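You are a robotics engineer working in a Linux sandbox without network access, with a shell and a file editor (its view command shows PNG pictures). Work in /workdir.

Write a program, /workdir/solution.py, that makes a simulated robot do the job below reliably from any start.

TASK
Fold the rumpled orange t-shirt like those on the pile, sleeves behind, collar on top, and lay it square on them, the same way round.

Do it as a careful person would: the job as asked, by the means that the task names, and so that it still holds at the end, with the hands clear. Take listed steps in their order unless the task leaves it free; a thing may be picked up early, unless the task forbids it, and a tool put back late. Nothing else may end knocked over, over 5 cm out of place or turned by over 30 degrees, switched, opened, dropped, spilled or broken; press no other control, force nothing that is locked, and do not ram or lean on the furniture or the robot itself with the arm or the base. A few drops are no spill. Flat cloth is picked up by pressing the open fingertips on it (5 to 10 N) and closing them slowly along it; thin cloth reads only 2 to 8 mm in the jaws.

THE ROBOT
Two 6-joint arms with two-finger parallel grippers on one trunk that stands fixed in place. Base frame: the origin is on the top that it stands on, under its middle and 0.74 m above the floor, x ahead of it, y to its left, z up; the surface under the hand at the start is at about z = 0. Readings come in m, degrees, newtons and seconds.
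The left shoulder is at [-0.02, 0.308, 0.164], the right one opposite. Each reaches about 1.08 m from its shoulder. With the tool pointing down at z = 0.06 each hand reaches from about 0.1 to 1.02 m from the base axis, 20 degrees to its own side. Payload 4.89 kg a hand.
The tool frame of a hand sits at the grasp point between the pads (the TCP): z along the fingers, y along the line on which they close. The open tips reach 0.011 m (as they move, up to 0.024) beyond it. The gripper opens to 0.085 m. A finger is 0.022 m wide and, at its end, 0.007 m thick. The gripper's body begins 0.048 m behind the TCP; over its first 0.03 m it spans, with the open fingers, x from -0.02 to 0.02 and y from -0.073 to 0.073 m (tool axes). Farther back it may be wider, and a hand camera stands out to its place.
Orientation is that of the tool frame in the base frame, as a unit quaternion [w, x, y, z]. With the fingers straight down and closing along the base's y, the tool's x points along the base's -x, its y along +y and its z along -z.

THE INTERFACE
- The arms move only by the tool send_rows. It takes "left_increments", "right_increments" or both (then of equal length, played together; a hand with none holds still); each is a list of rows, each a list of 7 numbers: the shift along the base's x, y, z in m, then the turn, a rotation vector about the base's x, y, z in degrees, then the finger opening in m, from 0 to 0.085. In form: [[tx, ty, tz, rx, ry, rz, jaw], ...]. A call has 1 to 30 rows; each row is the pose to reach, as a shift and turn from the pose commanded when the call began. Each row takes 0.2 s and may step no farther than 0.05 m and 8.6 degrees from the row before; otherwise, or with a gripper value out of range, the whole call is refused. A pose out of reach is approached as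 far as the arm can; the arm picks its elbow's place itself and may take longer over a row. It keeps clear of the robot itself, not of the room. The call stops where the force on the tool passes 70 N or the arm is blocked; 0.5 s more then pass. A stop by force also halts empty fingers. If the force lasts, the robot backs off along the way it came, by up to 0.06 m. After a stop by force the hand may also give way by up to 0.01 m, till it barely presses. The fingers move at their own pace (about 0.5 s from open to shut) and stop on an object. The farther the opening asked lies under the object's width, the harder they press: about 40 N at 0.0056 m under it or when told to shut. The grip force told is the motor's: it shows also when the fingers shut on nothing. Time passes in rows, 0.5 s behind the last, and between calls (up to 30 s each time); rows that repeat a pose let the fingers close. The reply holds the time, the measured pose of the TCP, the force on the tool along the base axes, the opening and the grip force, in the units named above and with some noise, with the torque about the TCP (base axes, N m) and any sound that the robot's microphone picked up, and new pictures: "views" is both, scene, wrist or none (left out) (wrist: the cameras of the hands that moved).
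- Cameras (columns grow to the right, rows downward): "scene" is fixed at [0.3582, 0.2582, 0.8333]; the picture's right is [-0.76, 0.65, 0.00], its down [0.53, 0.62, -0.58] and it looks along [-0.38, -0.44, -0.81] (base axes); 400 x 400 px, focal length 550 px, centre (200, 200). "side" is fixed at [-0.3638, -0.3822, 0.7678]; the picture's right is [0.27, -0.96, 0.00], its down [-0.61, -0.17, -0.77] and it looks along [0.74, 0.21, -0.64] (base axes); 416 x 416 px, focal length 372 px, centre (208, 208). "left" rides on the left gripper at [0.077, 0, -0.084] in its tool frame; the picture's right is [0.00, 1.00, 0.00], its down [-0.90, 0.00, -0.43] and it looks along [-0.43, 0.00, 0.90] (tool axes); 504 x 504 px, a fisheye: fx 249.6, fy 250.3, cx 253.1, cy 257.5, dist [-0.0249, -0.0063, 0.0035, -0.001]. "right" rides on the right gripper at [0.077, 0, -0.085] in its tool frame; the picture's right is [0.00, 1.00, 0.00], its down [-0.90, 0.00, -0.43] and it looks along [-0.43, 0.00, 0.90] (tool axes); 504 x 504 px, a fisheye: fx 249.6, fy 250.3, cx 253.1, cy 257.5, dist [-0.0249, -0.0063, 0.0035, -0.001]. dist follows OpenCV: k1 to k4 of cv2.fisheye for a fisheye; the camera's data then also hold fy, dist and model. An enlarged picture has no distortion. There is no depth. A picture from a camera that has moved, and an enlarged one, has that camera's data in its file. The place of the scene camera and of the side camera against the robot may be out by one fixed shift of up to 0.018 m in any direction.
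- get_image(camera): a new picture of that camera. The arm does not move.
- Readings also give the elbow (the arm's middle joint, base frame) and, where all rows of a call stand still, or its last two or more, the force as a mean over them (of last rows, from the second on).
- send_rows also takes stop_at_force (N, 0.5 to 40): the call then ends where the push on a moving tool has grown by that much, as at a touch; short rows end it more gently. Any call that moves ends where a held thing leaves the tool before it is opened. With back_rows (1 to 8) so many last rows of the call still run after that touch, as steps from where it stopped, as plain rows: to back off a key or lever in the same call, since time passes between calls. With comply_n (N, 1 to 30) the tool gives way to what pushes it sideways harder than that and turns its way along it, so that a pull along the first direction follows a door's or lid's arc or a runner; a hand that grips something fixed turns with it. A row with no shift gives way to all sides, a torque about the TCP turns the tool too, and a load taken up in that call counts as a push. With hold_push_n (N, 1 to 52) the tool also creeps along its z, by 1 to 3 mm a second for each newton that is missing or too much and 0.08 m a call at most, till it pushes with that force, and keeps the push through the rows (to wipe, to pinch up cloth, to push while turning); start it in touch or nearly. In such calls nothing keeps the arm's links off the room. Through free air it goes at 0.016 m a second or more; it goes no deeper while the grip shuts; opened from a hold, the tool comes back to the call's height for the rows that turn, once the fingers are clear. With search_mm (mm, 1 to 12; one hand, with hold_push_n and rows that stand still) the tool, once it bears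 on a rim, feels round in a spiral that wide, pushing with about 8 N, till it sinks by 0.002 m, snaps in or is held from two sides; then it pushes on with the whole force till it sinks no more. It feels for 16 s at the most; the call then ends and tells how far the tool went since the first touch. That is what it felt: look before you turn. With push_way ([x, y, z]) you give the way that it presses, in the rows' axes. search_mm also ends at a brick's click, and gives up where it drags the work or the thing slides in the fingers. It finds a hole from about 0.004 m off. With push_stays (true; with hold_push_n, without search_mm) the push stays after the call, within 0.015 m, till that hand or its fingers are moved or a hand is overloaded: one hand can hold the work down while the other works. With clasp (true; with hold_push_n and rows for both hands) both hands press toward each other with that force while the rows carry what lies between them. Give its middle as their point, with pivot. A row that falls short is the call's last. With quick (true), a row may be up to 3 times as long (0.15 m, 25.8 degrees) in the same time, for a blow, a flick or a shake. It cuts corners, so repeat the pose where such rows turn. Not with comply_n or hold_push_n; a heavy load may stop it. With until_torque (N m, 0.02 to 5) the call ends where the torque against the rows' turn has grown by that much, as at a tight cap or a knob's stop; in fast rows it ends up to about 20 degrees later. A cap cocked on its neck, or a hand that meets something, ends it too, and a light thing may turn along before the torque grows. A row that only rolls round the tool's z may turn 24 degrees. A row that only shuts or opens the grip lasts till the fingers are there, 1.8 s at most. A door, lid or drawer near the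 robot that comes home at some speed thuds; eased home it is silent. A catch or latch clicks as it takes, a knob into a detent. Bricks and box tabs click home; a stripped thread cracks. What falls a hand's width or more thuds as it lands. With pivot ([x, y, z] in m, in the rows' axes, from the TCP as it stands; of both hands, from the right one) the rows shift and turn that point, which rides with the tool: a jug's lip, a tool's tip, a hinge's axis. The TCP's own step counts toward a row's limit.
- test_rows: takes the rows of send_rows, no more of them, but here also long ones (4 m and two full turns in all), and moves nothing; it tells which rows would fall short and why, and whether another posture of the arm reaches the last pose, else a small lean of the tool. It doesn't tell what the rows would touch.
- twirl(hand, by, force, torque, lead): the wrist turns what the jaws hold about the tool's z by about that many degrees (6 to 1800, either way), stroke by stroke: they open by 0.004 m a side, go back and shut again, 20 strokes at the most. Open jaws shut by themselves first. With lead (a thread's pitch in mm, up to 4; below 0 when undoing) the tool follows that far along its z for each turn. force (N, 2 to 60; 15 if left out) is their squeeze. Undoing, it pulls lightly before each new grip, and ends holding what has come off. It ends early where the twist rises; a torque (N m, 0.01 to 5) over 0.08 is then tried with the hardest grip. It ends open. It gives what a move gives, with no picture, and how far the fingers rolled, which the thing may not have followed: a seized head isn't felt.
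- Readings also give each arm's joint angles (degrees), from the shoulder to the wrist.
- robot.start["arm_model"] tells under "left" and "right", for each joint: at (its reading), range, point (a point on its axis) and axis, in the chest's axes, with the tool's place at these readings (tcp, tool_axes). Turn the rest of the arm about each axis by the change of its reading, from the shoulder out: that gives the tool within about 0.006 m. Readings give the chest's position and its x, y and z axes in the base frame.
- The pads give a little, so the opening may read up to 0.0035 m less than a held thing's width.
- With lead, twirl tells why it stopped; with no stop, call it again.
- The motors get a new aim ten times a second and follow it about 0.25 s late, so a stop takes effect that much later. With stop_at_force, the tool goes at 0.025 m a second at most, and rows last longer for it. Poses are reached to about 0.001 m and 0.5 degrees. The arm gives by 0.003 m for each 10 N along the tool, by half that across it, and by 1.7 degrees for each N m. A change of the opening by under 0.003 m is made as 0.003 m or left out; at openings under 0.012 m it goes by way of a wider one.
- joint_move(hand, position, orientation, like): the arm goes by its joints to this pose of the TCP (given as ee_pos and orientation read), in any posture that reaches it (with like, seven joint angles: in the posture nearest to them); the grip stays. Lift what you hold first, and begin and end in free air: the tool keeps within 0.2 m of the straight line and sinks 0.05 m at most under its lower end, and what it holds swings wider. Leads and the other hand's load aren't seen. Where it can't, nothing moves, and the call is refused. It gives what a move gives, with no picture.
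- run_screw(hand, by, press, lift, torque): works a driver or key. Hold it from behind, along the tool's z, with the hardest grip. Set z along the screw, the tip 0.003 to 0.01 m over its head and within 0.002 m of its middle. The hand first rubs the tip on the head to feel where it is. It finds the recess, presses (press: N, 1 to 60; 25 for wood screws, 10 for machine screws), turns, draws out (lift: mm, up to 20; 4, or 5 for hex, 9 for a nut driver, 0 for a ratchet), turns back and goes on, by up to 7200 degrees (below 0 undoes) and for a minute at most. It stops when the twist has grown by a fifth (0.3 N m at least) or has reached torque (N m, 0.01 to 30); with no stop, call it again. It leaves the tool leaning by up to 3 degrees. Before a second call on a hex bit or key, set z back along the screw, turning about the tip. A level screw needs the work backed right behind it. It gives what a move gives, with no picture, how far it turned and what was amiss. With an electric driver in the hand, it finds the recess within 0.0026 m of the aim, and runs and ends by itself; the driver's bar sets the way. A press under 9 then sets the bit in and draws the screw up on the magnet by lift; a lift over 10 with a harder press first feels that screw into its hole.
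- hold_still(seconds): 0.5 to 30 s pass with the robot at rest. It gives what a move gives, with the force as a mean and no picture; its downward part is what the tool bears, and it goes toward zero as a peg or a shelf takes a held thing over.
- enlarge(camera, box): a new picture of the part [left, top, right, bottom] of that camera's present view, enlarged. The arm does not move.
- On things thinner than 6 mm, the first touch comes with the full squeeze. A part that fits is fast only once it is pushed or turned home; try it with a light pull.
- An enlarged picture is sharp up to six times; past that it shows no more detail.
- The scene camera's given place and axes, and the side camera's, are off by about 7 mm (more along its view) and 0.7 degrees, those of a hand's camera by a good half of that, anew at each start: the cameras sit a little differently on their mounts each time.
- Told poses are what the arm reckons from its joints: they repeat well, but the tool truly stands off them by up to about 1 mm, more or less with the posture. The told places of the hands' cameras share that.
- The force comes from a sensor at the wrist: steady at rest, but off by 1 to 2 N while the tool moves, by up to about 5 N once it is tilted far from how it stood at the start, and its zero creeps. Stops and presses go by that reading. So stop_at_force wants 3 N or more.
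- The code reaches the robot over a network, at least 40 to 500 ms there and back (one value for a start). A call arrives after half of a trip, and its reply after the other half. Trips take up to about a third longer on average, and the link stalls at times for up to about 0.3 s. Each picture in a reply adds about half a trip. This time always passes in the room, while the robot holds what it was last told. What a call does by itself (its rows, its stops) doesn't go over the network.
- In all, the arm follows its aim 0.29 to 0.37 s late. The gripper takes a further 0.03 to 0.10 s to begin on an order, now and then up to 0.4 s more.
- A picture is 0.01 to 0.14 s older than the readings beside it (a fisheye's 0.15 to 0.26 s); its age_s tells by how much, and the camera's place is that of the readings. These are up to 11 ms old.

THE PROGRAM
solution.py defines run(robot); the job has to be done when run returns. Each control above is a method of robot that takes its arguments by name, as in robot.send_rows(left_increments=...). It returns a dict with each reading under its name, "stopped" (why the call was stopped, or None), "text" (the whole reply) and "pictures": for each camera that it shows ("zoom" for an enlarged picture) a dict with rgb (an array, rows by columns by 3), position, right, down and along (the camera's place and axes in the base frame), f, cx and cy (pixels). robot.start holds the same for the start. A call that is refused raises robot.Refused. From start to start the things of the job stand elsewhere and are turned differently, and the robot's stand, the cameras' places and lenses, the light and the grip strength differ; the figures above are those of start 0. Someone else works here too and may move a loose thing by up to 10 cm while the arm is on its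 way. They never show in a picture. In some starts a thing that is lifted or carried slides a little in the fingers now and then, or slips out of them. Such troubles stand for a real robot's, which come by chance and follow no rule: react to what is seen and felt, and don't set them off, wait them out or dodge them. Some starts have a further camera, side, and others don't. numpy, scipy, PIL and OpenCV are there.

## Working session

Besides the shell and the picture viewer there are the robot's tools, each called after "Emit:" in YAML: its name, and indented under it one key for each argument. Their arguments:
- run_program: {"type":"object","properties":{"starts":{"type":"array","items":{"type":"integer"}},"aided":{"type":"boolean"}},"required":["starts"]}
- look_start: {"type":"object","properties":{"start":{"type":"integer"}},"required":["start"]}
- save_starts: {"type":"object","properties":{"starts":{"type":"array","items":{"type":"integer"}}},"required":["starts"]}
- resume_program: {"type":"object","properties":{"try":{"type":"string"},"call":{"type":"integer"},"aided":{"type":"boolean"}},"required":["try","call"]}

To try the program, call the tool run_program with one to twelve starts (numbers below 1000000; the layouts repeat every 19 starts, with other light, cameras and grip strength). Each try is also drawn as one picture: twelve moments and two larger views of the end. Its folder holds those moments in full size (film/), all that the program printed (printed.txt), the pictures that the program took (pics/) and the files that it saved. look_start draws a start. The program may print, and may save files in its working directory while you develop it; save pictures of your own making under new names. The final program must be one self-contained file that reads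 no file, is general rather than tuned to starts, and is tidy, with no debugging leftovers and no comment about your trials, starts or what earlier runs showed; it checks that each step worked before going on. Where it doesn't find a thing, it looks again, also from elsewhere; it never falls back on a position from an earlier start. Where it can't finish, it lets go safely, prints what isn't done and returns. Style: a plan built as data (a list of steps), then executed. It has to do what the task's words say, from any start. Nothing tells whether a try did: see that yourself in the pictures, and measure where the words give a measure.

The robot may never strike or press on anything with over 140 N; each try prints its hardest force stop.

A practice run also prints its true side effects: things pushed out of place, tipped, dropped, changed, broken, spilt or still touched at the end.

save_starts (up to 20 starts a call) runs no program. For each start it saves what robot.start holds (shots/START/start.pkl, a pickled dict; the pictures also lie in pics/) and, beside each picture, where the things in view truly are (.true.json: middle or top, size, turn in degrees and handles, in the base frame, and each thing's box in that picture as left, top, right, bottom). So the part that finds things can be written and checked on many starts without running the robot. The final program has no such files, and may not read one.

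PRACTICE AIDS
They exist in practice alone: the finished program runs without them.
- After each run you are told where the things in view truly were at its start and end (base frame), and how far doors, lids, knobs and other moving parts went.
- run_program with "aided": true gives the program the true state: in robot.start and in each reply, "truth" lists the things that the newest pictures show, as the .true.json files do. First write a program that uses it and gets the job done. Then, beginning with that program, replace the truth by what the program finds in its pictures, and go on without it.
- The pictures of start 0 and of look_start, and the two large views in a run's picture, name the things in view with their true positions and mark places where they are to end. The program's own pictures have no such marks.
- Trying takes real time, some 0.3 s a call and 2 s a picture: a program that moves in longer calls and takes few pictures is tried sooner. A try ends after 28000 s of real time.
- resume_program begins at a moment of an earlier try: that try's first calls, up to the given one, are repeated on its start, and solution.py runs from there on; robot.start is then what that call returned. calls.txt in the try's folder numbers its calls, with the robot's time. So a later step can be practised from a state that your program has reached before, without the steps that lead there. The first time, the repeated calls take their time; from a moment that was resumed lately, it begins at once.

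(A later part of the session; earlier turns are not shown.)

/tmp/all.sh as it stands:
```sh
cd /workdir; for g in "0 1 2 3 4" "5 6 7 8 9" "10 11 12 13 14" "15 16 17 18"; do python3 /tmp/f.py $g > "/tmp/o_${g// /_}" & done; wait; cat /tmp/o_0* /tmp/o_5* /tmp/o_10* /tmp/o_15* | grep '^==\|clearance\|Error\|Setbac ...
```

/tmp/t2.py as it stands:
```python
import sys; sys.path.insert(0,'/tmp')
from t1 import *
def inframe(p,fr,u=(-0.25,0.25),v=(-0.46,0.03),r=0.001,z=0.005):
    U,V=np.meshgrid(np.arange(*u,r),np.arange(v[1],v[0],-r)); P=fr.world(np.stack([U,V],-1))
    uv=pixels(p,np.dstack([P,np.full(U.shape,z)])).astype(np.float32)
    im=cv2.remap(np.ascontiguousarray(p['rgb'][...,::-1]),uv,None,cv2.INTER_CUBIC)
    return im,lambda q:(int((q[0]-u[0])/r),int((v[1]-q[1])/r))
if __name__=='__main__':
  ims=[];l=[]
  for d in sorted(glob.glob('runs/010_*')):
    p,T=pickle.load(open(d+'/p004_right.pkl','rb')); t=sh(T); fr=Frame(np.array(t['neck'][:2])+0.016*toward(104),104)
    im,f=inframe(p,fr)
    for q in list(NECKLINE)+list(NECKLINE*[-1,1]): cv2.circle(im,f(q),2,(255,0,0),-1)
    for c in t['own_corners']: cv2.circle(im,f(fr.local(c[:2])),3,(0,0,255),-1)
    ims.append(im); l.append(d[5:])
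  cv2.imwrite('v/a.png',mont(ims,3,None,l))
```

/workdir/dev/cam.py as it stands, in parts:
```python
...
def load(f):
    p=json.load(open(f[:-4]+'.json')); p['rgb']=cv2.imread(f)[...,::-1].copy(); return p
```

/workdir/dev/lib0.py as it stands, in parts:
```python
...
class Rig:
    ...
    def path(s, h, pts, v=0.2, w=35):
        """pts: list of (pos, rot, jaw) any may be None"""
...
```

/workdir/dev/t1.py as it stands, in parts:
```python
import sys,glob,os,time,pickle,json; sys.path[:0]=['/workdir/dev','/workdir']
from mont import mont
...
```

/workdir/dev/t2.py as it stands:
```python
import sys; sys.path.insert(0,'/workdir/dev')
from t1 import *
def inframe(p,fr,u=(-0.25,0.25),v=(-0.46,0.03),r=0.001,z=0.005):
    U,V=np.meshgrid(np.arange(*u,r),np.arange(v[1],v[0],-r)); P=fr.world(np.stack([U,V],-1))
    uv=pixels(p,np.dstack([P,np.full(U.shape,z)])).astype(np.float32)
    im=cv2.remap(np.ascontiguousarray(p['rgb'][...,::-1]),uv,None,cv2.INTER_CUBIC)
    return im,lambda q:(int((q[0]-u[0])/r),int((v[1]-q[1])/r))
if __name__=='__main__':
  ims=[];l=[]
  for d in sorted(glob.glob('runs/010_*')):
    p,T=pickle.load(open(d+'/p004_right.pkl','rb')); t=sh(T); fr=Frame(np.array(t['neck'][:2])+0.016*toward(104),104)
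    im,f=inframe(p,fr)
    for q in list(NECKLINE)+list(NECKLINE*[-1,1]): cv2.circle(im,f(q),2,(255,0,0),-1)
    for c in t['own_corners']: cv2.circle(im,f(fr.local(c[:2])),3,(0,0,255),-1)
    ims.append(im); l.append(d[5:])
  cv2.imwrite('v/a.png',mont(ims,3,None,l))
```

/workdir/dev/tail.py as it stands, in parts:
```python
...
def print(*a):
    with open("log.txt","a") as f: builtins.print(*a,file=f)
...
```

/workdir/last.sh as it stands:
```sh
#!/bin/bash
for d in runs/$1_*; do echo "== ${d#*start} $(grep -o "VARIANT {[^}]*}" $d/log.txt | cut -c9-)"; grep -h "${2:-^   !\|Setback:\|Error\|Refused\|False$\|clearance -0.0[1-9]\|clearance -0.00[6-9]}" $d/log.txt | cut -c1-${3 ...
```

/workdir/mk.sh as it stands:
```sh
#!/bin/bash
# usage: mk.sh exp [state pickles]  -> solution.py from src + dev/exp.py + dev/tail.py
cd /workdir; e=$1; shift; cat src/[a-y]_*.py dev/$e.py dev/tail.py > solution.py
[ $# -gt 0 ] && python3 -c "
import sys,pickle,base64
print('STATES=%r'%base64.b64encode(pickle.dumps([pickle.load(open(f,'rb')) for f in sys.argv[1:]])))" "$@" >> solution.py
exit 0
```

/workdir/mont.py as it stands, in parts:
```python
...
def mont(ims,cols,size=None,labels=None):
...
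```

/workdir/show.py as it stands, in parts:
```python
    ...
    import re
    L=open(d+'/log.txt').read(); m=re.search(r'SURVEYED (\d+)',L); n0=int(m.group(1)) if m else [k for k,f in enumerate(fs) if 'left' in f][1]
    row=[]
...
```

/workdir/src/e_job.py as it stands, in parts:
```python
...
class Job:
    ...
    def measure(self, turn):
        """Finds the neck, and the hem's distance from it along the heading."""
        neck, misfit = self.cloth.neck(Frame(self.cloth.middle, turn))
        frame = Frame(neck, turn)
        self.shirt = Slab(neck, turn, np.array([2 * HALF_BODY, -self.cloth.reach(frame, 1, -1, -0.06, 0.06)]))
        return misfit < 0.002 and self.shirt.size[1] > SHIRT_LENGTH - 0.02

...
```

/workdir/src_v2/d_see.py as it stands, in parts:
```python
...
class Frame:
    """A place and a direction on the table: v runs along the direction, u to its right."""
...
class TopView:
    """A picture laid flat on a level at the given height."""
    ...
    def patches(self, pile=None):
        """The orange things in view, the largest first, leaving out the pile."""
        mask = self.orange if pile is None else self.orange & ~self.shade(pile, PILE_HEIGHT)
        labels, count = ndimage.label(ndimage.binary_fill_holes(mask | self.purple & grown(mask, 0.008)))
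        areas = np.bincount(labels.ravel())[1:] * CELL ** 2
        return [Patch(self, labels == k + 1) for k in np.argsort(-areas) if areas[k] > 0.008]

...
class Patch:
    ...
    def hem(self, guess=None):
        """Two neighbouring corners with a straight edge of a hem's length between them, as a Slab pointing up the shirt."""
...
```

```bash
cd /workdir; sed -i 's/-self.cloth.reach(frame, 1, -1, -0.06, 0.06)/-self.cloth.reach(frame, 1, -1, -0.035, 0.035)/' src/e_job.py; ./mk.sh e17; bash /tmp/all.sh; cat dev/t1.py; python3 - <<'E'
import sys; sys.path[:0]=['/workdir/dev']
from t1 import *
import re
for d in sorted(glob.glob('runs/023_*')+glob.glob('runs/020_*')):
    L=open(d+'/log.txt').read(); m=re.search(r'SURVEYED (\d+)',L)
    if not m: continue
    p,T=pickle.load(open(sorted(glob.glob(d+'/p*.pkl'))[int(m.group(1))],'rb')); P=TopView(p,0.005).patches()
    q=min(P,key=lambda q:np.linalg.norm(q.middle-[0.22,-0.15])); print(d[-2:],q.hem() is not None,end='; ')
E
```

```text
== 0 t=232
== 1 t=229
== 2 t=229
== 3 t=232
   clearance -0.007 ['attempt', 'stack', 'take_and_lay', 'let_go'] left node 1/2 joint [ 0.29 -0.39  0.09] -103 [-40.   0.]
== 4 t=235
== 5 t=234
== 6 t=231
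== 7 t=239
== 8 t=230
== 9 t=234
== 10 t=232
== 11 t=242
== 12 t=233
== 13 t=230
== 14 t=230
== 15 t=228
== 16 t=227
== 17 t=231
== 18 t=231
import sys,glob,os,time,pickle,json; sys.path[:0]=['/workdir/dev','/workdir']
from mont import mont
exec(''.join(open(f).read() for f in sorted(glob.glob('/workdir/src/[a-d]_*.py'))))
np.set_printoptions(precision=3,suppress=True)
def sh(T): return [t for t in T if t['name']=='orange t-shirt'][0]
def draw(view,patch=None,pts=(),box=(-0.02,0.68,-0.62,0.1),k=1.0):
    im=view.rgb[...,::-1].clip(0,255).astype(np.uint8).copy()
    f=lambda p:tuple(int(v) for v in (((np.asarray(p)-GRID[0,0])/CELL+0.5)*k)[::-1])
    im=cv2.resize(im,None,fx=k,fy=k)
    if patch is not None:
        for p in patch.outline[::3]: im[f(p)[::-1]]=(255,255,255)
    for p in pts: cv2.circle(im,f(p),2,(255,0,0),-1)
    a,b=f([box[0],box[2]]),f([box[1],box[3]]); return im[a[1]:b[1],a[0]:b[0]]
if __name__=='__main__':
  for n in range(19):
    s=pickle.load(open(f'shots/{n}/start.pkl','rb')); t=time.time()
    vr,vl=TopView(s['pictures']['right'],0),TopView(s['pictures']['left'],0); W=vr.wall()
    print(n,'wall %.3f %.3f'%(W,vl.wall()),'clear %.3f %.3f'%(vl.clear_until(W-0.38,W-0.22),vl.clear_until(W-0.2,W-0.04)),'t %.1f'%(time.time()-t))
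  ims=[];l=[]
  for d in sorted(glob.glob('runs/01[01]_*')):
    p,T=pickle.load(open(d+'/p001_right.pkl','rb')); t=max([t for t in T if 'folded' in t['name']],key=lambda t:t['centre'][2])
    v=TopView(p,PILE_HEIGHT); F=[q.folded() for q in v.patches()]; pile=[f for f in F if f][0]
    print(d,len(F),pile.origin-t['centre'][:2],'%.1f'%(pile.turn-t['yaw']-90),pile.size,'wall %.3f'%TopView(p,0).wall())
    for k in (3,4):
        f=d+'/p00%d_right.pkl'%k
        if not os.path.exists(f): continue
        p,T=pickle.load(open(f,'rb')); t=sh(T); v=TopView(p,CLOTH_HEIGHT); q=v.patches(pile)[0]; h=q.hem(105 if '010' in d or k==3 else -66); pts=[]
        if h:
            pts=list(h.world([(-h.size[0]/2,0),(h.size[0]/2,0)])); C=np.array(t['own_corners'])[:2,:2]
            print('   hem',k,'%.3f %.0f'%(h.size[0],h.turn),[h.local(c) for c in C],q.whole,q.face_up,'area %.3f'%q.area)
            if k==4:
                g=Slab(h.world([0,h.local(q.outline)[:,1].max()]),h.turn,np.array([0.32,h.local(q.outline)[:,1].max()])); s,m=q.shirt(g)
                print('   shirt %.1f %.3f mis %.4f'%(s.turn,s.size[1],m),s.local(t['neck'][:2]),s.local(C).ravel()); pts+=list(s.world(NECKLINE))+list(s.world(NECKLINE*[-1,1]))+[s.world([0,-s.size[1]])]
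        ims.append(draw(v,q,pts)); l.append(d[5:]+' %d'%k)
  cv2.imwrite('v/a.png',mont(ims,6,280,l))
57 False; 58 False; 59 False; 60 False; 61 False; 64 False; 65 False; 66 False; 67 False; 68 False; 72 False; 73 False; 76 False; 77 False; 79 False; 81 False; 83 False; 84 False; 87 False; 89 False; 90 False; 91 False; 92 False; 93 False; 
```

Emit:
run_program:
  starts: [81,89,95,97,98,99,101,104,105,107,112,113]
  aided: true

```text
start 81: the program ran to its end; ended at 250 s after 98 calls; force stops 0; side effects: none; picture: runs/025_start81/film.png
truly, at the start (base frame, m): orange t-shirt middle [0.124, -0.205, 0.026], its own corners (two of the hem, then the upper outer ends) [[0.137, -0.191, 0.001], [0.07, -0.2, 0.001], [0.029, -0.205, 0.005], [0.217, -0.173, 0.001]], the middle of its top edge [0.018, -0.16, 0.001], 24% lying open; yellow plug middle [0.164, 0.022, 0.008], turned -90.0 degrees; yellow plug middle [0.164, 0.13, 0.008], turned -90.0 degrees; yellow lead middle [0.13, 0.076, 0.003]
truly, at the end (base frame, m): orange t-shirt middle [0.084, -0.653, 0.079], its own corners (two of the hem, then the upper outer ends) [[0.155, -0.632, 0.077], [0.122, -0.684, 0.074], [0.139, -0.724, 0.068], [0.097, -0.662, 0.088]], the middle of its top edge [0.206, -0.688, 0.064], 27% lying open; folded orange t-shirt middle [0.098, -0.656, 0.052], turned -105.0 degrees; yellow plug middle [0.164, 0.13, 0.008], turned -90.0 degrees; folded orange t-shirt middle [0.106, -0.664, 0.031], turned -104.0 degrees; white plug middle [0.167, 0.174, 0.008], turned -90.0 degrees; yellow plug middle [0.164, 0.022, 0.008], turned -90.0 degrees; folded orange t-shirt middle [0.103, -0.661, 0.01], turned -104.0 degrees; yellow lead middle [0.13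, 0.076, 0.003]; wiring chart middle [0.497, 0.38, 0.133], turned -90.0 degrees; white plug middle [0.167, 0.282, 0.008], turned -90.0 degrees; white lead middle [0.13, 0.229, 0.003]

start 89: the program ran to its end; ended at 272 s after 106 calls; force stops 0; side effects: none; picture: runs/025_start89/film.png
truly, at the start (base frame, m): orange t-shirt middle [0.267, -0.086, 0.026], its own corners (two of the hem, then the upper outer ends) [[0.272, -0.068, 0.001], [0.217, -0.105, 0.001], [0.182, -0.129, 0.005], [0.336, -0.015, 0.001]], the middle of its top edge [0.152, -0.094, 0.001], 24% lying open; folded orange t-shirt middle [0.159, -0.631, 0.052], turned -98.0 degrees; yellow plug middle [0.214, 0.072, 0.008], turned -90.0 degrees; folded orange t-shirt middle [0.169, -0.64, 0.031], turned -97.0 degrees; folded orange t-shirt middle [0.163, -0.636, 0.01], turned -100.0 degrees; yellow lead middle [0.18, 0.126, 0.003]
truly, at the end (base frame, m): orange t-shirt middle [0.144, -0.634, 0.075], its own corners (two of the hem, then the upper outer ends) [[0.226, -0.559, 0.067], [0.22, -0.677, 0.067], [0.212, -0.692, 0.07], [0.165, -0.636, 0.078]], the middle of its top edge [0.266, -0.635, 0.064], 30% lying open; folded orange t-shirt middle [0.164, -0.635, 0.052], turned -97.0 degrees; folded orange t-shirt middle [0.173, -0.642, 0.031], turned -96.0 degrees; yellow plug middle [0.214, 0.072, 0.008], turned -90.0 degrees; yellow plug middle [0.214, 0.18, 0.008], turned -90.0 degrees; folded orange t-shirt middle [0.169, -0.641, 0.01], turned -97.0 degrees; white plug middle [0.216, 0.224, 0.008], turned -90.0 degrees; yellow lead middle [0.18, 0.126, 0.003]; white lead middle [0.18, 0.279, 0.003]; white plug middle [0.216, 0.332, 0.008], turned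 -90.0 degrees; wiring chart middle [0.547, 0.43, 0.133], turned -90.0 degrees

start 95: the program ran to its end; ended at 608 s after 233 calls; force stops 0; side effects: none; picture: runs/025_start95/film.png
truly, at the start (base frame, m): orange t-shirt middle [0.213, -0.163, 0.026], its own corners (two of the hem, then the upper outer ends) [[0.222, -0.146, 0.001], [0.16, -0.172, 0.001], [0.122, -0.189, 0.005], [0.295, -0.107, 0.001]], the middle of its top edge [0.099, -0.148, 0.001], 24% lying open; folded orange t-shirt middle [0.121, -0.683, 0.052], turned -106.0 degrees; yellow plug middle [0.164, 0.022, 0.008], turned -90.0 degrees; folded orange t-shirt middle [0.13, -0.691, 0.031], turned -105.0 degrees; folded orange t-shirt middle [0.125, -0.683, 0.01], turned -107.0 degrees
truly, at the end (base frame, m): orange t-shirt middle [0.103, -0.685, 0.079], its own corners (two of the hem, then the upper outer ends) [[0.141, -0.714, 0.07], [0.169, -0.729, 0.071], [0.112, -0.751, 0.078], [0.188, -0.694, 0.08]], the middle of its top edge [0.217, -0.714, 0.071], 26% lying open; folded orange t-shirt middle [0.121, -0.688, 0.052], turned -106.0 degrees; folded orange t-shirt middle [0.13, -0.695, 0.031], turned -105.0 degrees; folded orange t-shirt middle [0.125, -0.694, 0.01], turned -105.0 degrees; yellow plug middle [0.164, 0.13, 0.008], turned -90.0 degrees; white plug middle [0.166, 0.174, 0.008], turned -90.0 degrees; yellow plug middle [0.164, 0.022, 0.008], turned -90.0 degrees; yellow lead middle [0.13, 0.076, 0.003]; wiring chart middle [0.497, 0.38, 0.133], turned -90.0 degrees; white plug middle [0.166, 0.282, 0.008], turned -90.0 degrees; white lead middle [0.13, 0.229, 0.003]

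start 97: the program ran to its end; ended at 240 s after 95 calls; force stops 0; side effects: none; picture: runs/025_start97/film.png
truly, at the start (base frame, m): orange t-shirt middle [0.255, -0.074, 0.026], its own corners (two of the hem, then the upper outer ends) [[0.261, -0.056, 0.001], [0.204, -0.091, 0.001], [0.168, -0.113, 0.005], [0.327, -0.006, 0.001]], the middle of its top edge [0.14, -0.076, 0.001], 24% lying open; yellow plug middle [0.214, 0.072, 0.008], turned -90.0 degrees; yellow plug middle [0.214, 0.18, 0.008], turned -90.0 degrees; yellow lead middle [0.18, 0.126, 0.003]; folded orange t-shirt middle [0.146, -0.652, 0.052], turned -75.0 degrees; folded orange t-shirt middle [0.158, -0.649, 0.031], turned -74.0 degrees; white plug middle [0.217, 0.224, 0.008], turned -90.0 degrees
truly, at the end (base frame, m): orange t-shirt middle [0.129, -0.657, 0.077], its own corners (two of the hem, then the upper outer ends) [[0.188, -0.602, 0.067], [0.208, -0.688, 0.068], [0.194, -0.655, 0.063], [0.165, -0.68, 0.082]], the middle of its top edge [0.237, -0.616, 0.064], 28% lying open; folded orange t-shirt middle [0.144, -0.652, 0.052], turned -75.0 degrees; yellow plug middle [0.214, 0.072, 0.008], turned -90.0 degrees; yellow plug middle [0.214, 0.18, 0.008], turned -90.0 degrees; folded orange t-shirt middle [0.156, -0.648, 0.031], turned -74.0 degrees; white plug middle [0.217, 0.224, 0.008], turned -90.0 degrees; folded orange t-shirt middle [0.154, -0.646, 0.01], turned -74.0 degrees; yellow lead middle [0.18, 0.126, 0.003]; white lead middle [0.18, 0.279, 0.003]; white plug middle [0.217, 0.332, 0.008], turned -90.0 degrees; wiring chart middle [0.547, 0.43, 0.133], turned -90.0 degrees

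start 98: the program ran to its end; ended at 271 s after 110 calls; force stops 0; side effects: none; picture: runs/025_start98/film.png
truly, at the start (base frame, m): orange t-shirt middle [0.122, -0.167, 0.026], its own corners (two of the hem, then the upper outer ends) [[0.125, -0.148, 0.001], [0.076, -0.193, 0.001], [0.045, -0.222, 0.005], [0.181, -0.087, 0.001]], the middle of its top edge [0.01, -0.191, 0.001], 24% lying open; yellow plug middle [0.164, -0.028, 0.008], turned -90.0 degrees; yellow plug middle [0.164, 0.08, 0.008], turned -90.0 degrees; yellow lead middle [0.13, 0.026, 0.003]; white plug middle [0.166, 0.124, 0.008], turned -90.0 degrees; folded orange t-shirt middle [0.17, -0.738, 0.052], turned -104.0 degrees; folded orange t-shirt middle [0.179, -0.747, 0.031], turned -103.0 degrees
truly, at the end (base frame, m): orange t-shirt middle [0.346, -0.305, 0.013], its own corners (two of the hem, then the upper outer ends) [[0.452, -0.115, 0.008], [0.152, -0.159, 0.002], [0.258, -0.48, 0.011], [0.51, -0.406, 0.001]], the middle of its top edge [0.407, -0.344, 0.002], 56% lying open; folded orange t-shirt middle [0.17, -0.738, 0.052], turned -104.0 degrees; folded orange t-shirt middle [0.179, -0.747, 0.031], turned -103.0 degrees; folded orange t-shirt middle [0.174, -0.739, 0.01], turned -105.0 degrees; wiring chart middle [0.497, 0.33, 0.133], turned -90.0 degrees; white plug middle [0.166, 0.124, 0.008], turned -90.0 degrees; yellow plug middle [0.164, 0.08, 0.008], turned -90.0 degrees; white plug middle [0.166, 0.232, 0.008], turned -90.0 degrees; white lead middle [0.13, 0.179, 0.003]; yellow plug middle [0.164, -0.028, 0.008], turned -90.0 degrees; yellow lead middle [0.13, 0.026, 0.003]

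start 99: the program ran to its end; ended at 277 s after 112 calls; force stops 0; side effects: none; picture: runs/025_start99/film.png
truly, at the start (base frame, m): orange t-shirt middle [0.215, -0.12, 0.026], its own corners (two of the hem, then the upper outer ends) [[0.223, -0.103, 0.001], [0.164, -0.135, 0.001], [0.127, -0.155, 0.005], [0.292, -0.057, 0.001]], the middle of its top edge [0.1, -0.116, 0.001], 24% lying open; yellow plug middle [0.164, 0.022, 0.008], turned -90.0 degrees; yellow plug middle [0.164, 0.13, 0.008], turned -90.0 degrees; yellow lead middle [0.13, 0.076, 0.003]
truly, at the end (base frame, m): orange t-shirt middle [0.065, -0.703, 0.082], its own corners (two of the hem, then the upper outer ends) [[0.09, -0.679, 0.079], [0.128, -0.668, 0.07], [0.103, -0.768, 0.07], [0.115, -0.711, 0.067]], the middle of its top edge [0.185, -0.742, 0.07], 22% lying open; folded orange t-shirt middle [0.111, -0.694, 0.052], turned -90.0 degrees; folded orange t-shirt middle [0.124, -0.694, 0.031], turned -89.0 degrees; folded orange t-shirt middle [0.12, -0.694, 0.01], turned -89.0 degrees; yellow plug middle [0.164, 0.13, 0.008], turned -90.0 degrees; white plug middle [0.166, 0.174, 0.008], turned -90.0 degrees; yellow plug middle [0.164, 0.022, 0.008], turned -90.0 degrees; yellow lead middle [0.13, 0.076, 0.003]; wiring chart middle [0.497, 0.38, 0.133], turned -90.0 degrees; white plug middle [0.166, 0.282, 0.008], turned -90.0 degrees; white lead middle [0.13, 0.229, 0.003]

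start 101: the program ran to its end; ended at 274 s after 117 calls; force stops 0; side effects: none; picture: runs/025_start101/film.png
truly, at the start (base frame, m): orange t-shirt middle [0.264, -0.112, 0.026], its own corners (two of the hem, then the upper outer ends) [[0.265, -0.093, 0.001], [0.221, -0.143, 0.001], [0.193, -0.175, 0.005], [0.314, -0.027, 0.001]], the middle of its top edge [0.154, -0.147, 0.001], 24% lying open; yellow plug middle [0.214, 0.072, 0.008], turned -90.0 degrees; yellow lead middle [0.18, 0.126, 0.003]; yellow plug middle [0.214, 0.18, 0.008], turned -90.0 degrees; white plug middle [0.216, 0.224, 0.008], turned -90.0 degrees
truly, at the end (base frame, m): orange t-shirt middle [0.103, -0.666, 0.076], its own corners (two of the hem, then the upper outer ends) [[0.182, -0.612, 0.069], [0.167, -0.695, 0.071], [0.14, -0.701, 0.074], [0.126, -0.65, 0.079]], the middle of its top edge [0.215, -0.637, 0.064], 28% lying open; yellow plug middle [0.214, 0.072, 0.008], turned -90.0 degrees; yellow plug middle [0.214, 0.18, 0.008], turned -90.0 degrees; folded orange t-shirt middle [0.121, -0.669, 0.052], turned -84.0 degrees; white plug middle [0.216, 0.224, 0.008], turned -90.0 degrees; folded orange t-shirt middle [0.133, -0.662, 0.031], turned -83.0 degrees; yellow lead middle [0.18, 0.126, 0.003]; folded orange t-shirt middle [0.131, -0.661, 0.01], turned -84.0 degrees; white lead middle [0.18, 0.279, 0.003]; white plug middle [0.216, 0.332, 0.008], turned -90.0 degrees; wiring chart middle [0.547, 0.43, 0.133], turned -90.0 degrees

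start 104: the program ran to its end; ended at 242 s after 100 calls; force stops 0; side effects: none; picture: runs/025_start104/film.png
truly, at the start (base frame, m): orange t-shirt middle [0.103, -0.155, 0.026], its own corners (two of the hem, then the upper outer ends) [[0.109, -0.137, 0.001], [0.053, -0.174, 0.001], [0.017, -0.197, 0.005], [0.173, -0.086, 0.001]], the middle of its top edge [-0.012, -0.16, 0.001], 24% lying open; folded orange t-shirt middle [0.116, -0.72, 0.052], turned -80.0 degrees; folded orange t-shirt middle [0.129, -0.715, 0.031], turned -79.0 degrees; yellow plug middle [0.164, -0.028, 0.008], turned -90.0 degrees; folded orange t-shirt middle [0.122, -0.711, 0.01], turned -82.0 degrees; wiring chart middle [0.497, 0.33, 0.133], turned -90.0 degrees; yellow plug middle [0.164, 0.08, 0.008], turned -90.0 degrees; white plug middle [0.166, 0.124, 0.008], turned -90.0 degrees
truly, at the end (base frame, m): orange t-shirt middle [0.094, -0.731, 0.081], its own corners (two of the hem, then the upper outer ends) [[0.166, -0.735, 0.065], [0.184, -0.719, 0.071], [0.134, -0.769, 0.081], [0.103, -0.717, 0.093]], the middle of its top edge [0.195, -0.705, 0.064], 23% lying open; folded orange t-shirt middle [0.115, -0.729, 0.052], turned -81.0 degrees; folded orange t-shirt middle [0.127, -0.723, 0.031], turned -81.0 degrees; folded orange t-shirt middle [0.124, -0.722, 0.01], turned -81.0 degrees; white plug middle [0.166, 0.124, 0.008], turned -90.0 degrees; wiring chart middle [0.497, 0.33, 0.133], turned -90.0 degrees; yellow plug middle [0.164, 0.08, 0.008], turned -90.0 degrees; white plug middle [0.166, 0.232, 0.008], turned -90.0 degrees; white lead middle [0.13, 0.179, 0.003]; yellow plug middle [0.164, -0.028, 0.008], turned -90.0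 degrees; yellow lead middle [0.13, 0.026, 0.003]

start 105: the program ran to its end; ended at 256 s after 101 calls; force stops 0; side effects: none; picture: runs/025_start105/film.png
truly, at the start (base frame, m): orange t-shirt middle [0.171, -0.208, 0.026], its own corners (two of the hem, then the upper outer ends) [[0.182, -0.193, 0.001], [0.118, -0.211, 0.001], [0.077, -0.222, 0.005], [0.26, -0.164, 0.001]], the middle of its top edge [0.06, -0.178, 0.001], 24% lying open; yellow plug middle [0.164, 0.022, 0.008], turned -90.0 degrees; yellow plug middle [0.164, 0.13, 0.008], turned -90.0 degrees; yellow lead middle [0.13, 0.076, 0.003]; white plug middle [0.166, 0.174, 0.008], turned -90.0 degrees; folded orange t-shirt middle [0.081, -0.676, 0.052], turned -69.0 degrees
truly, at the end (base frame, m): orange t-shirt middle [0.063, -0.679, 0.078], its own corners (two of the hem, then the upper outer ends) [[0.111, -0.654, 0.064], [0.123, -0.654, 0.074], [0.146, -0.709, 0.072], [0.091, -0.668, 0.092]], the middle of its top edge [0.178, -0.642, 0.064], 26% lying open; yellow plug middle [0.164, 0.13, 0.008], turned -90.0 degrees; folded orange t-shirt middle [0.082, -0.671, 0.052], turned -70.0 degrees; white plug middle [0.166, 0.174, 0.008], turned -90.0 degrees; folded orange t-shirt middle [0.092, -0.671, 0.031], turned -69.0 degrees; yellow plug middle [0.164, 0.022, 0.008], turned -90.0 degrees; yellow lead middle [0.13, 0.076, 0.003]; folded orange t-shirt middle [0.088, -0.67, 0.01], turned -69.0 degrees; wiring chart middle [0.497, 0.38, 0.133], turned -90.0 degrees; white plug middle [0.166, 0.282, 0.008], turned -90.0 degrees; white lead middle [0.13, 0.229, 0.003]

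start 107: the program ran to its end; ended at 347 s after 139 calls; force stops 0; side effects: none; picture: runs/025_start107/film.png
truly, at the start (base frame, m): orange t-shirt middle [0.181, -0.136, 0.026], its own corners (two of the hem, then the upper outer ends) [[0.189, -0.119, 0.001], [0.13, -0.151, 0.001], [0.093, -0.172, 0.005], [0.257, -0.073, 0.001]], the middle of its top edge [0.066, -0.133, 0.001], 24% lying open; folded orange t-shirt middle [0.074, -0.666, 0.052], turned -83.0 degrees; yellow plug middle [0.164, 0.022, 0.008], turned -90.0 degrees; folded orange t-shirt middle [0.086, -0.662, 0.031], turned -82.0 degrees; folded orange t-shirt middle [0.08, -0.658, 0.01], turned -84.0 degrees
truly, at the end (base frame, m): orange t-shirt middle [0.054, -0.682, 0.082], its own corners (two of the hem, then the upper outer ends) [[0.118, -0.675, 0.075], [0.153, -0.679, 0.067], [0.114, -0.725, 0.096], [0.059, -0.673, 0.095]], the middle of its top edge [0.15, -0.644, 0.078], 22% lying open; yellow plug middle [0.164, 0.13, 0.008], turned -90.0 degrees; white plug middle [0.166, 0.174, 0.008], turned -90.0 degrees; folded orange t-shirt middle [0.074, -0.673, 0.052], turned -82.0 degrees; yellow plug middle [0.164, 0.022, 0.008], turned -90.0 degrees; folded orange t-shirt middle [0.087, -0.667, 0.031], turned -82.0 degrees; yellow lead middle [0.13, 0.076, 0.003]; wiring chart middle [0.497, 0.38, 0.133], turned -90.0 degrees; folded orange t-shirt middle [0.084, -0.665, 0.01], turned -82.0 degrees; white plug middle [0.166, 0.282, 0.008], turned -90.0 degrees; white lead middle [0.13, 0.229, 0.003]

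start 112: the program ran to its end; ended at 447 s after 202 calls; force stops 0; side effects: none; picture: runs/025_start112/film.png
truly, at the start (base frame, m): orange t-shirt middle [0.263, -0.092, 0.026], its own corners (two of the hem, then the upper outer ends) [[0.267, -0.073, 0.001], [0.215, -0.115, 0.001], [0.182, -0.141, 0.005], [0.327, -0.016, 0.001]], the middle of its top edge [0.149, -0.107, 0.001], 24% lying open; folded orange t-shirt middle [0.157, -0.645, 0.052], turned -91.0 degrees; folded orange t-shirt middle [0.169, -0.647, 0.031], turned -90.0 degrees; folded orange t-shirt middle [0.162, -0.644, 0.01], turned -93.0 degrees
truly, at the end (base frame, m): orange t-shirt middle [0.141, -0.658, 0.08], its own corners (two of the hem, then the upper outer ends) [[0.208, -0.691, 0.073], [0.228, -0.672, 0.065], [0.196, -0.692, 0.09], [0.169, -0.637, 0.078]], the middle of its top edge [0.246, -0.66, 0.064], 24% lying open; folded orange t-shirt middle [0.157, -0.654, 0.052], turned -91.0 degrees; folded orange t-shirt middle [0.169, -0.656, 0.031], turned -90.0 degrees; yellow plug middle [0.214, 0.072, 0.008], turned -90.0 degrees; yellow plug middle [0.214, 0.18, 0.008], turned -90.0 degrees; folded orange t-shirt middle [0.165, -0.654, 0.01], turned -91.0 degrees; white plug middle [0.216, 0.224, 0.008], turned -90.0 degrees; yellow lead middle [0.18, 0.126, 0.003]; white lead middle [0.18, 0.279, 0.003]; white plug middle [0.216, 0.332, 0.008], turned -90.0 degrees; wiring chart middle [0.547, 0.43, 0.133], turned -90.0 degrees

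start 113: the program ran to its end; ended at 433 s after 187 calls; force stops 0; side effects: none; picture: runs/025_start113/film.png
truly, at the start (base frame, m): orange t-shirt middle [0.093, -0.188, 0.026], its own corners (two of the hem, then the upper outer ends) [[0.102, -0.172, 0.001], [0.04, -0.197, 0.001], [0.001, -0.213, 0.005], [0.176, -0.135, 0.001]], the middle of its top edge [-0.021, -0.171, 0.001], 24% lying open; yellow plug middle [0.164, 0.022, 0.008], turned -90.0 degrees; yellow plug middle [0.164, 0.13, 0.008], turned -90.0 degrees; yellow lead middle [0.13, 0.076, 0.003]; folded orange t-shirt middle [0.134, -0.694, 0.052], turned -81.0 degrees; folded orange t-shirt middle [0.147, -0.689, 0.031], turned -80.0 degrees; white plug middle [0.167, 0.174, 0.008], turned -90.0 degrees; folded orange t-shirt middle [0.14, -0.684, 0.01], turned -83.0 degrees
truly, at the end (base frame, m): orange t-shirt middle [0.324, -0.215, 0.011], its own corners (two of the hem, then the upper outer ends) [[0.367, -0.415, 0.011], [0.438, -0.382, 0.011], [0.273, -0.13, 0.025], [0.331, -0.133, 0.018]], the middle of its top edge [0.269, -0.037, 0.002], 39% lying open; folded orange t-shirt middle [0.134, -0.694, 0.052], turned -81.0 degrees; folded orange t-shirt middle [0.147, -0.689, 0.031], turned -80.0 degrees; folded orange t-shirt middle [0.14, -0.684, 0.01], turned -83.0 degrees; yellow plug middle [0.164, 0.13, 0.008], turned -90.0 degrees; white plug middle [0.167, 0.174, 0.008], turned -90.0 degrees; yellow plug middle [0.164, 0.022, 0.008], turned -90.0 degrees; yellow lead middle [0.13, 0.076, 0.003]; wiring chart middle [0.497, 0.38, 0.133], turned -90.0 degrees; white plug middle [0.167, 0.282, 0.008], turned -90.0 degrees; white lead middle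 [0.13, 0.229, 0.003]
```

```bash
cd /workdir; ./last.sh 025 '^   !\|Setback:\|Error\|Refused\|False$\|clearance -0.0[1-9]\|Not done' 130; python3 fin.py 025 1 81,89,95,97,99,101,104,105,107,112 | cut -c1-150
```

```text
== 101 {'taper': 0.025}
STEP fold the near side in False
== 104 {'taper': 0.025}
   clearance -0.018 ['fold_side', 'take_and_lay', 'pinch', 'move_in_turn'] left node 9/9 clutter [ 0.12 -0.22  0.01] -94 [ -3. -32
   clearance -0.016 ['<lambda>', 'fold_side', 'take_and_lay', 'carry'] left node 0/5 clutter [ 0.12 -0.22  0.01] -94 [ -3. -32.]
== 105 {'taper': 0.025}
== 107 {'taper': 0.04}
   clearance -0.017 ['fold_side', 'take_and_lay', 'pinch', 'move_in_turn'] left node 8/8 clutter [ 0.12 -0.16  0.01] -94 [ -2. -32
   clearance -0.016 ['<lambda>', 'fold_side', 'take_and_lay', 'carry'] left node 0/5 clutter [ 0.12 -0.16  0.01] -93 [ -2. -32.]
STEP fold the near side in False
STEP fold the near side in False
== 112 {'taper': 0.04}
STEP fold the near side in False
STEP spread it face down False
== 113 {'taper': 0.04}
STEP fold the far side in False
STEP shake the shirt out False
STEP spread it face down False
   clearance -0.017 ['fold_side', 'take_and_lay', 'pinch', 'move_in_turn'] left node 9/9 clutter [ 0.13 -0.23  0.01] -93 [ -2. -32
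   clearance -0.018 ['<lambda>', 'fold_side', 'take_and_lay', 'carry'] left node 0/5 clutter [ 0.13 -0.23  0.01] -93 [ -2. -32.]
STEP fold the near side in False
Not done: make room on the table; shake the shirt out; spread it face down; fold the far side in; fold the near side in; fold the 
== 81 {'taper': 0.01}
== 89 {'taper': 0.01}
== 95 {'taper': 0.04}
STEP fold the near side in False
STEP shake the shirt out False
STEP spread it face down False
== 97 {'taper': 0.01}
== 98 {'taper': 0.025}
   ! stopped in row 14 (left hand): the held thing left the tool; the commanded pose is now the measured one
Setback: the left hand holds no cloth
STEP fold the hem up False
STEP spread it face down False
   clearance -0.047 ['shake_out', 'drag_out', 'pinch', 'move_in_turn'] left node 10/10 other [ 0.24 -0.4   0.01] -31 [-27.  17.]
Setback: there is no clear way for the arms
STEP shake the shirt out False
   clearance -0.011 ['shake_out', 'drag_out', 'pinch', 'move_in_turn'] left node 8/11 other [ 0.27 -0.4   0.14] 21 [-48.  -8.]
   ! left hand out of reach, approached as far as the arm can: row 13 (row 13: the arm would meet the other arm; short by 0.014 m 
Setback: an arm did not get through: too little room
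STEP shake the shirt out False
   clearance -0.027 ['attempt', 'withdraw', 'travel', 'move_in_turn'] left node 0/8 other [ 0.28 -0.37  0.15] 20 [-48. -11.]
Not done: shake the shirt out; spread it face down; fold the far side in; fold the near side in; fold the hem up; slide the pile o
== 99 {'taper': 0.04}
runs/025_start101 3 neck [-0.022  0.097] 0.064 corners [-0.05   0.067  0.031  0.043  0.034  0.016 -0.018  0.007] {'centre': [0.103, -0.666, 0.076], 'c
runs/025_start104 3 neck [-0.011  0.083] 0.064 corners [ 0.014  0.049  0.001  0.07   0.042  0.013 -0.014 -0.01 ] {'centre': [0.094, -0.731, 0.081], 'c
runs/025_start105 3 neck [0.006 0.1  ] 0.064 corners [-0.006  0.033 -0.002  0.044  0.058  0.047  0.     0.009] {'centre': [0.063, -0.679, 0.078], 'cor
runs/025_start107 3 neck [-0.018  0.079] 0.078 corners [ 0.008  0.043  0.017  0.077  0.057  0.032 -0.002 -0.015] {'centre': [0.054, -0.682, 0.082], 'c
runs/025_start112 3 neck [0.004 0.089] 0.064 corners [ 0.036  0.052  0.017  0.071  0.037  0.04  -0.017  0.012] {'centre': [0.141, -0.658, 0.08], 'corn
runs/025_start81 3 neck [0.003 0.113] 0.064 corners [-0.038  0.049  0.021  0.03   0.055  0.057  0.006  0.001] {'centre': [0.084, -0.653, 0.079], 'corn
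runs/025_start89 3 neck [-0.012  0.101] 0.064 corners [-0.083  0.052  0.035  0.061  0.051  0.055  0.001  0.001] {'centre': [0.144, -0.634, 0.075], 'co
runs/025_start95 3 neck [-0.001  0.099] 0.071 corners [ 0.019  0.026  0.026  0.057  0.063  0.009 -0.013  0.066] {'centre': [0.103, -0.685, 0.079], 'co
runs/025_start97 3 neck [-0.011  0.099] 0.064 corners [-0.037  0.055  0.051  0.053  0.016  0.048  0.032  0.013] {'centre': [0.129, -0.657, 0.077], 'co
runs/025_start99 3 neck [0.048 0.074] 0.07 corners [-0.015 -0.021 -0.026  0.017  0.074 -0.008  0.017  0.004] {'centre': [0.065, -0.703, 0.082], 'corne
```

View /workdir/v/a.png

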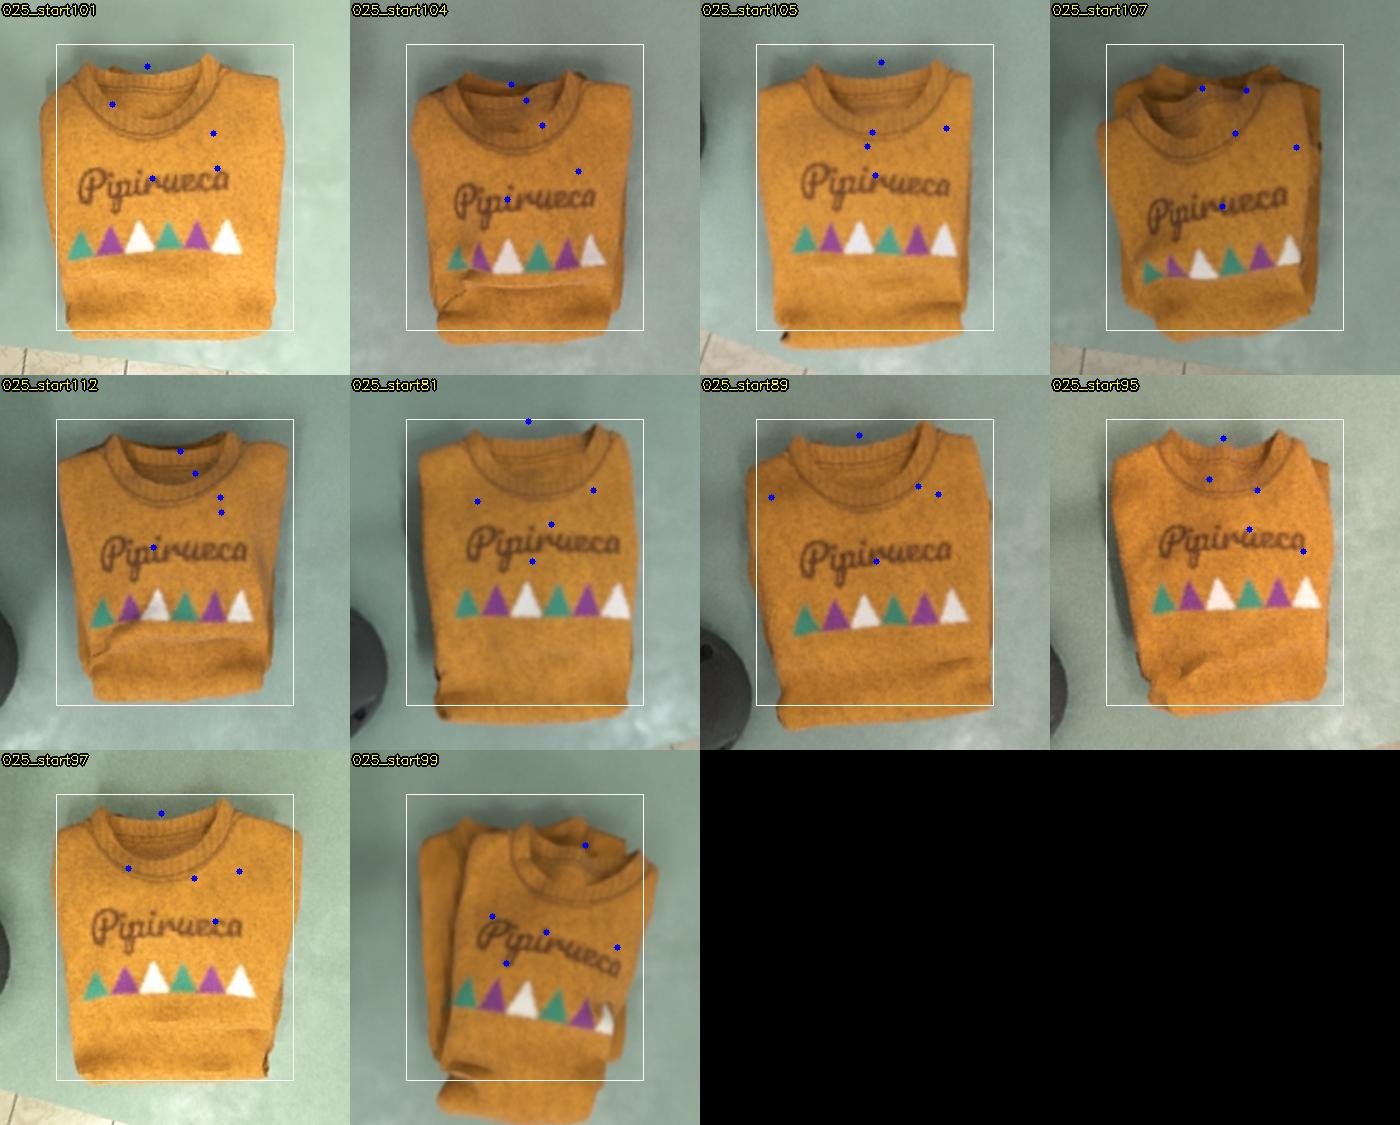

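```bash
cd /workdir; cat > seq.py <<'E'
"""seq.py RUN starts [res] [cols] [lo:hi]: all looks of these starts, in a fixed table frame"""
import sys,re; sys.path.insert(0,'/workdir/dev')
from t2 import *
run=sys.argv[1]; R=float(sys.argv[3]) if len(sys.argv)>3 else 0.0032; cols=int(sys.argv[4]) if len(sys.argv)>4 else 7
lo,hi=(int(a) for a in sys.argv[5].split(':')) if len(sys.argv)>5 else (0,99)
ims=[];l=[]
for s in sys.argv[2].split(','):
    d=f'runs/{run}_start{s}'; L=open(d+'/log.txt').read(); m=re.search(r'SURVEYED (\d+)',L); n0=int(m.group(1)) if m else 0
    for f in sorted(glob.glob(d+'/p*.pkl'))[n0:][lo:hi]:
        p,T=pickle.load(open(f,'rb'))
        if p['position'][2]<0.41: continue
        ims.append(inframe(p,Frame(np.array([0.32,-0.23]),103),(-0.3,0.3),(-0.3,0.3),R)[0]); l.append(s+' '+os.path.basename(f)[1:4])
    while len(ims)%cols: ims.append(np.zeros((9,9,3),np.uint8)); l.append('')
cv2.imwrite('v/a.png',mont(ims,cols,None,l))
E
python3 seq.py 025 95,113,98 0.0034 8 0:24; for s in 95 113 98; do echo == $s; grep -h "reaches\|STEP.*False\|trail\|pic" runs/025_start$s/log.txt | sed -E 's/#[0-9]+ pic ([0-9]+).*/p\1/; s/   reaches//; s/, /,/g; s/STEP //' | tr '\n' ' ' | cut -c1-1100; echo; done
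```

```text
== 95
p1 p2 p3 p4 p5 p6    trail 0.374 p7 p8 p9 p10  [[32,43,51,56,63,70,74,81,91]] line 0.083 length 0.429 p11  [[25,33,41,49,55,62,65,71,76],[69,83,67,60,63,69,72,81,89]] line 0.083 length 0.413 fold the near side in False p12  [[70,83,68,60,62,69,73,79,89]] line 0.083 length 0.413 p13 p14    trail 0.370 p15 p16 p17 shake the shirt out False p18 p19    trail 0.421 p20 p21 p22 spread it face down False p23 p24 p25    trail 0.378 p26 p27 p28 p29 p30  [[34,53,55,56,68,74,80,88,94]] line 0.083 length 0.421 p31  [[62,67,72,78,83,82,79,80,78],[30,47,48,49,61,67,76,85,94]] line 0.083 length 0.421 p32 p33 p34 p35 p36 p37 p38 p39 p40 

== 113
p1 p2 p3 p4 p5 p6 p7    trail 0.397 p8 p9 p10 p11 fold the far side in False p12 p13 p14    trail 0.380 p15 p16 p17 shake the shirt out False p18 p19    trail 0.363 p20 p21 p22 spread it face down False p23 p24 p25    trail 0.362 p26 p27 p28 p29 p30  [[29,41,50,59,67,72,75,81,90]] line 0.083 length 0.428 p31  [[36,40,44,54,59,65,70,75,80],[61,69,64,57,62,69,73,81,90]] line 0.083 length 0.427 fold the near side in False p32  [[62,70,64,57,63,69,73,81,90]] line 0.083 length 0.427 

== 98
p1 p2 p3 p4 p5 p6 p7    trail 0.413 p8 p9 p10 p11  [[56,61,65,68,71,73,76,81,89]] line 0.084 length 0.433 p12  [[48,54,60,64,67,71,73,76,76],[65,64,64,64,66,70,73,79,88]] line 0.084 length 0.431 fold the hem up False p13 p14 p15    trail 0.413 p16 p17 p18 spread it face down False p19 p20 shake the shirt out False p21 shake the shirt out False 
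```

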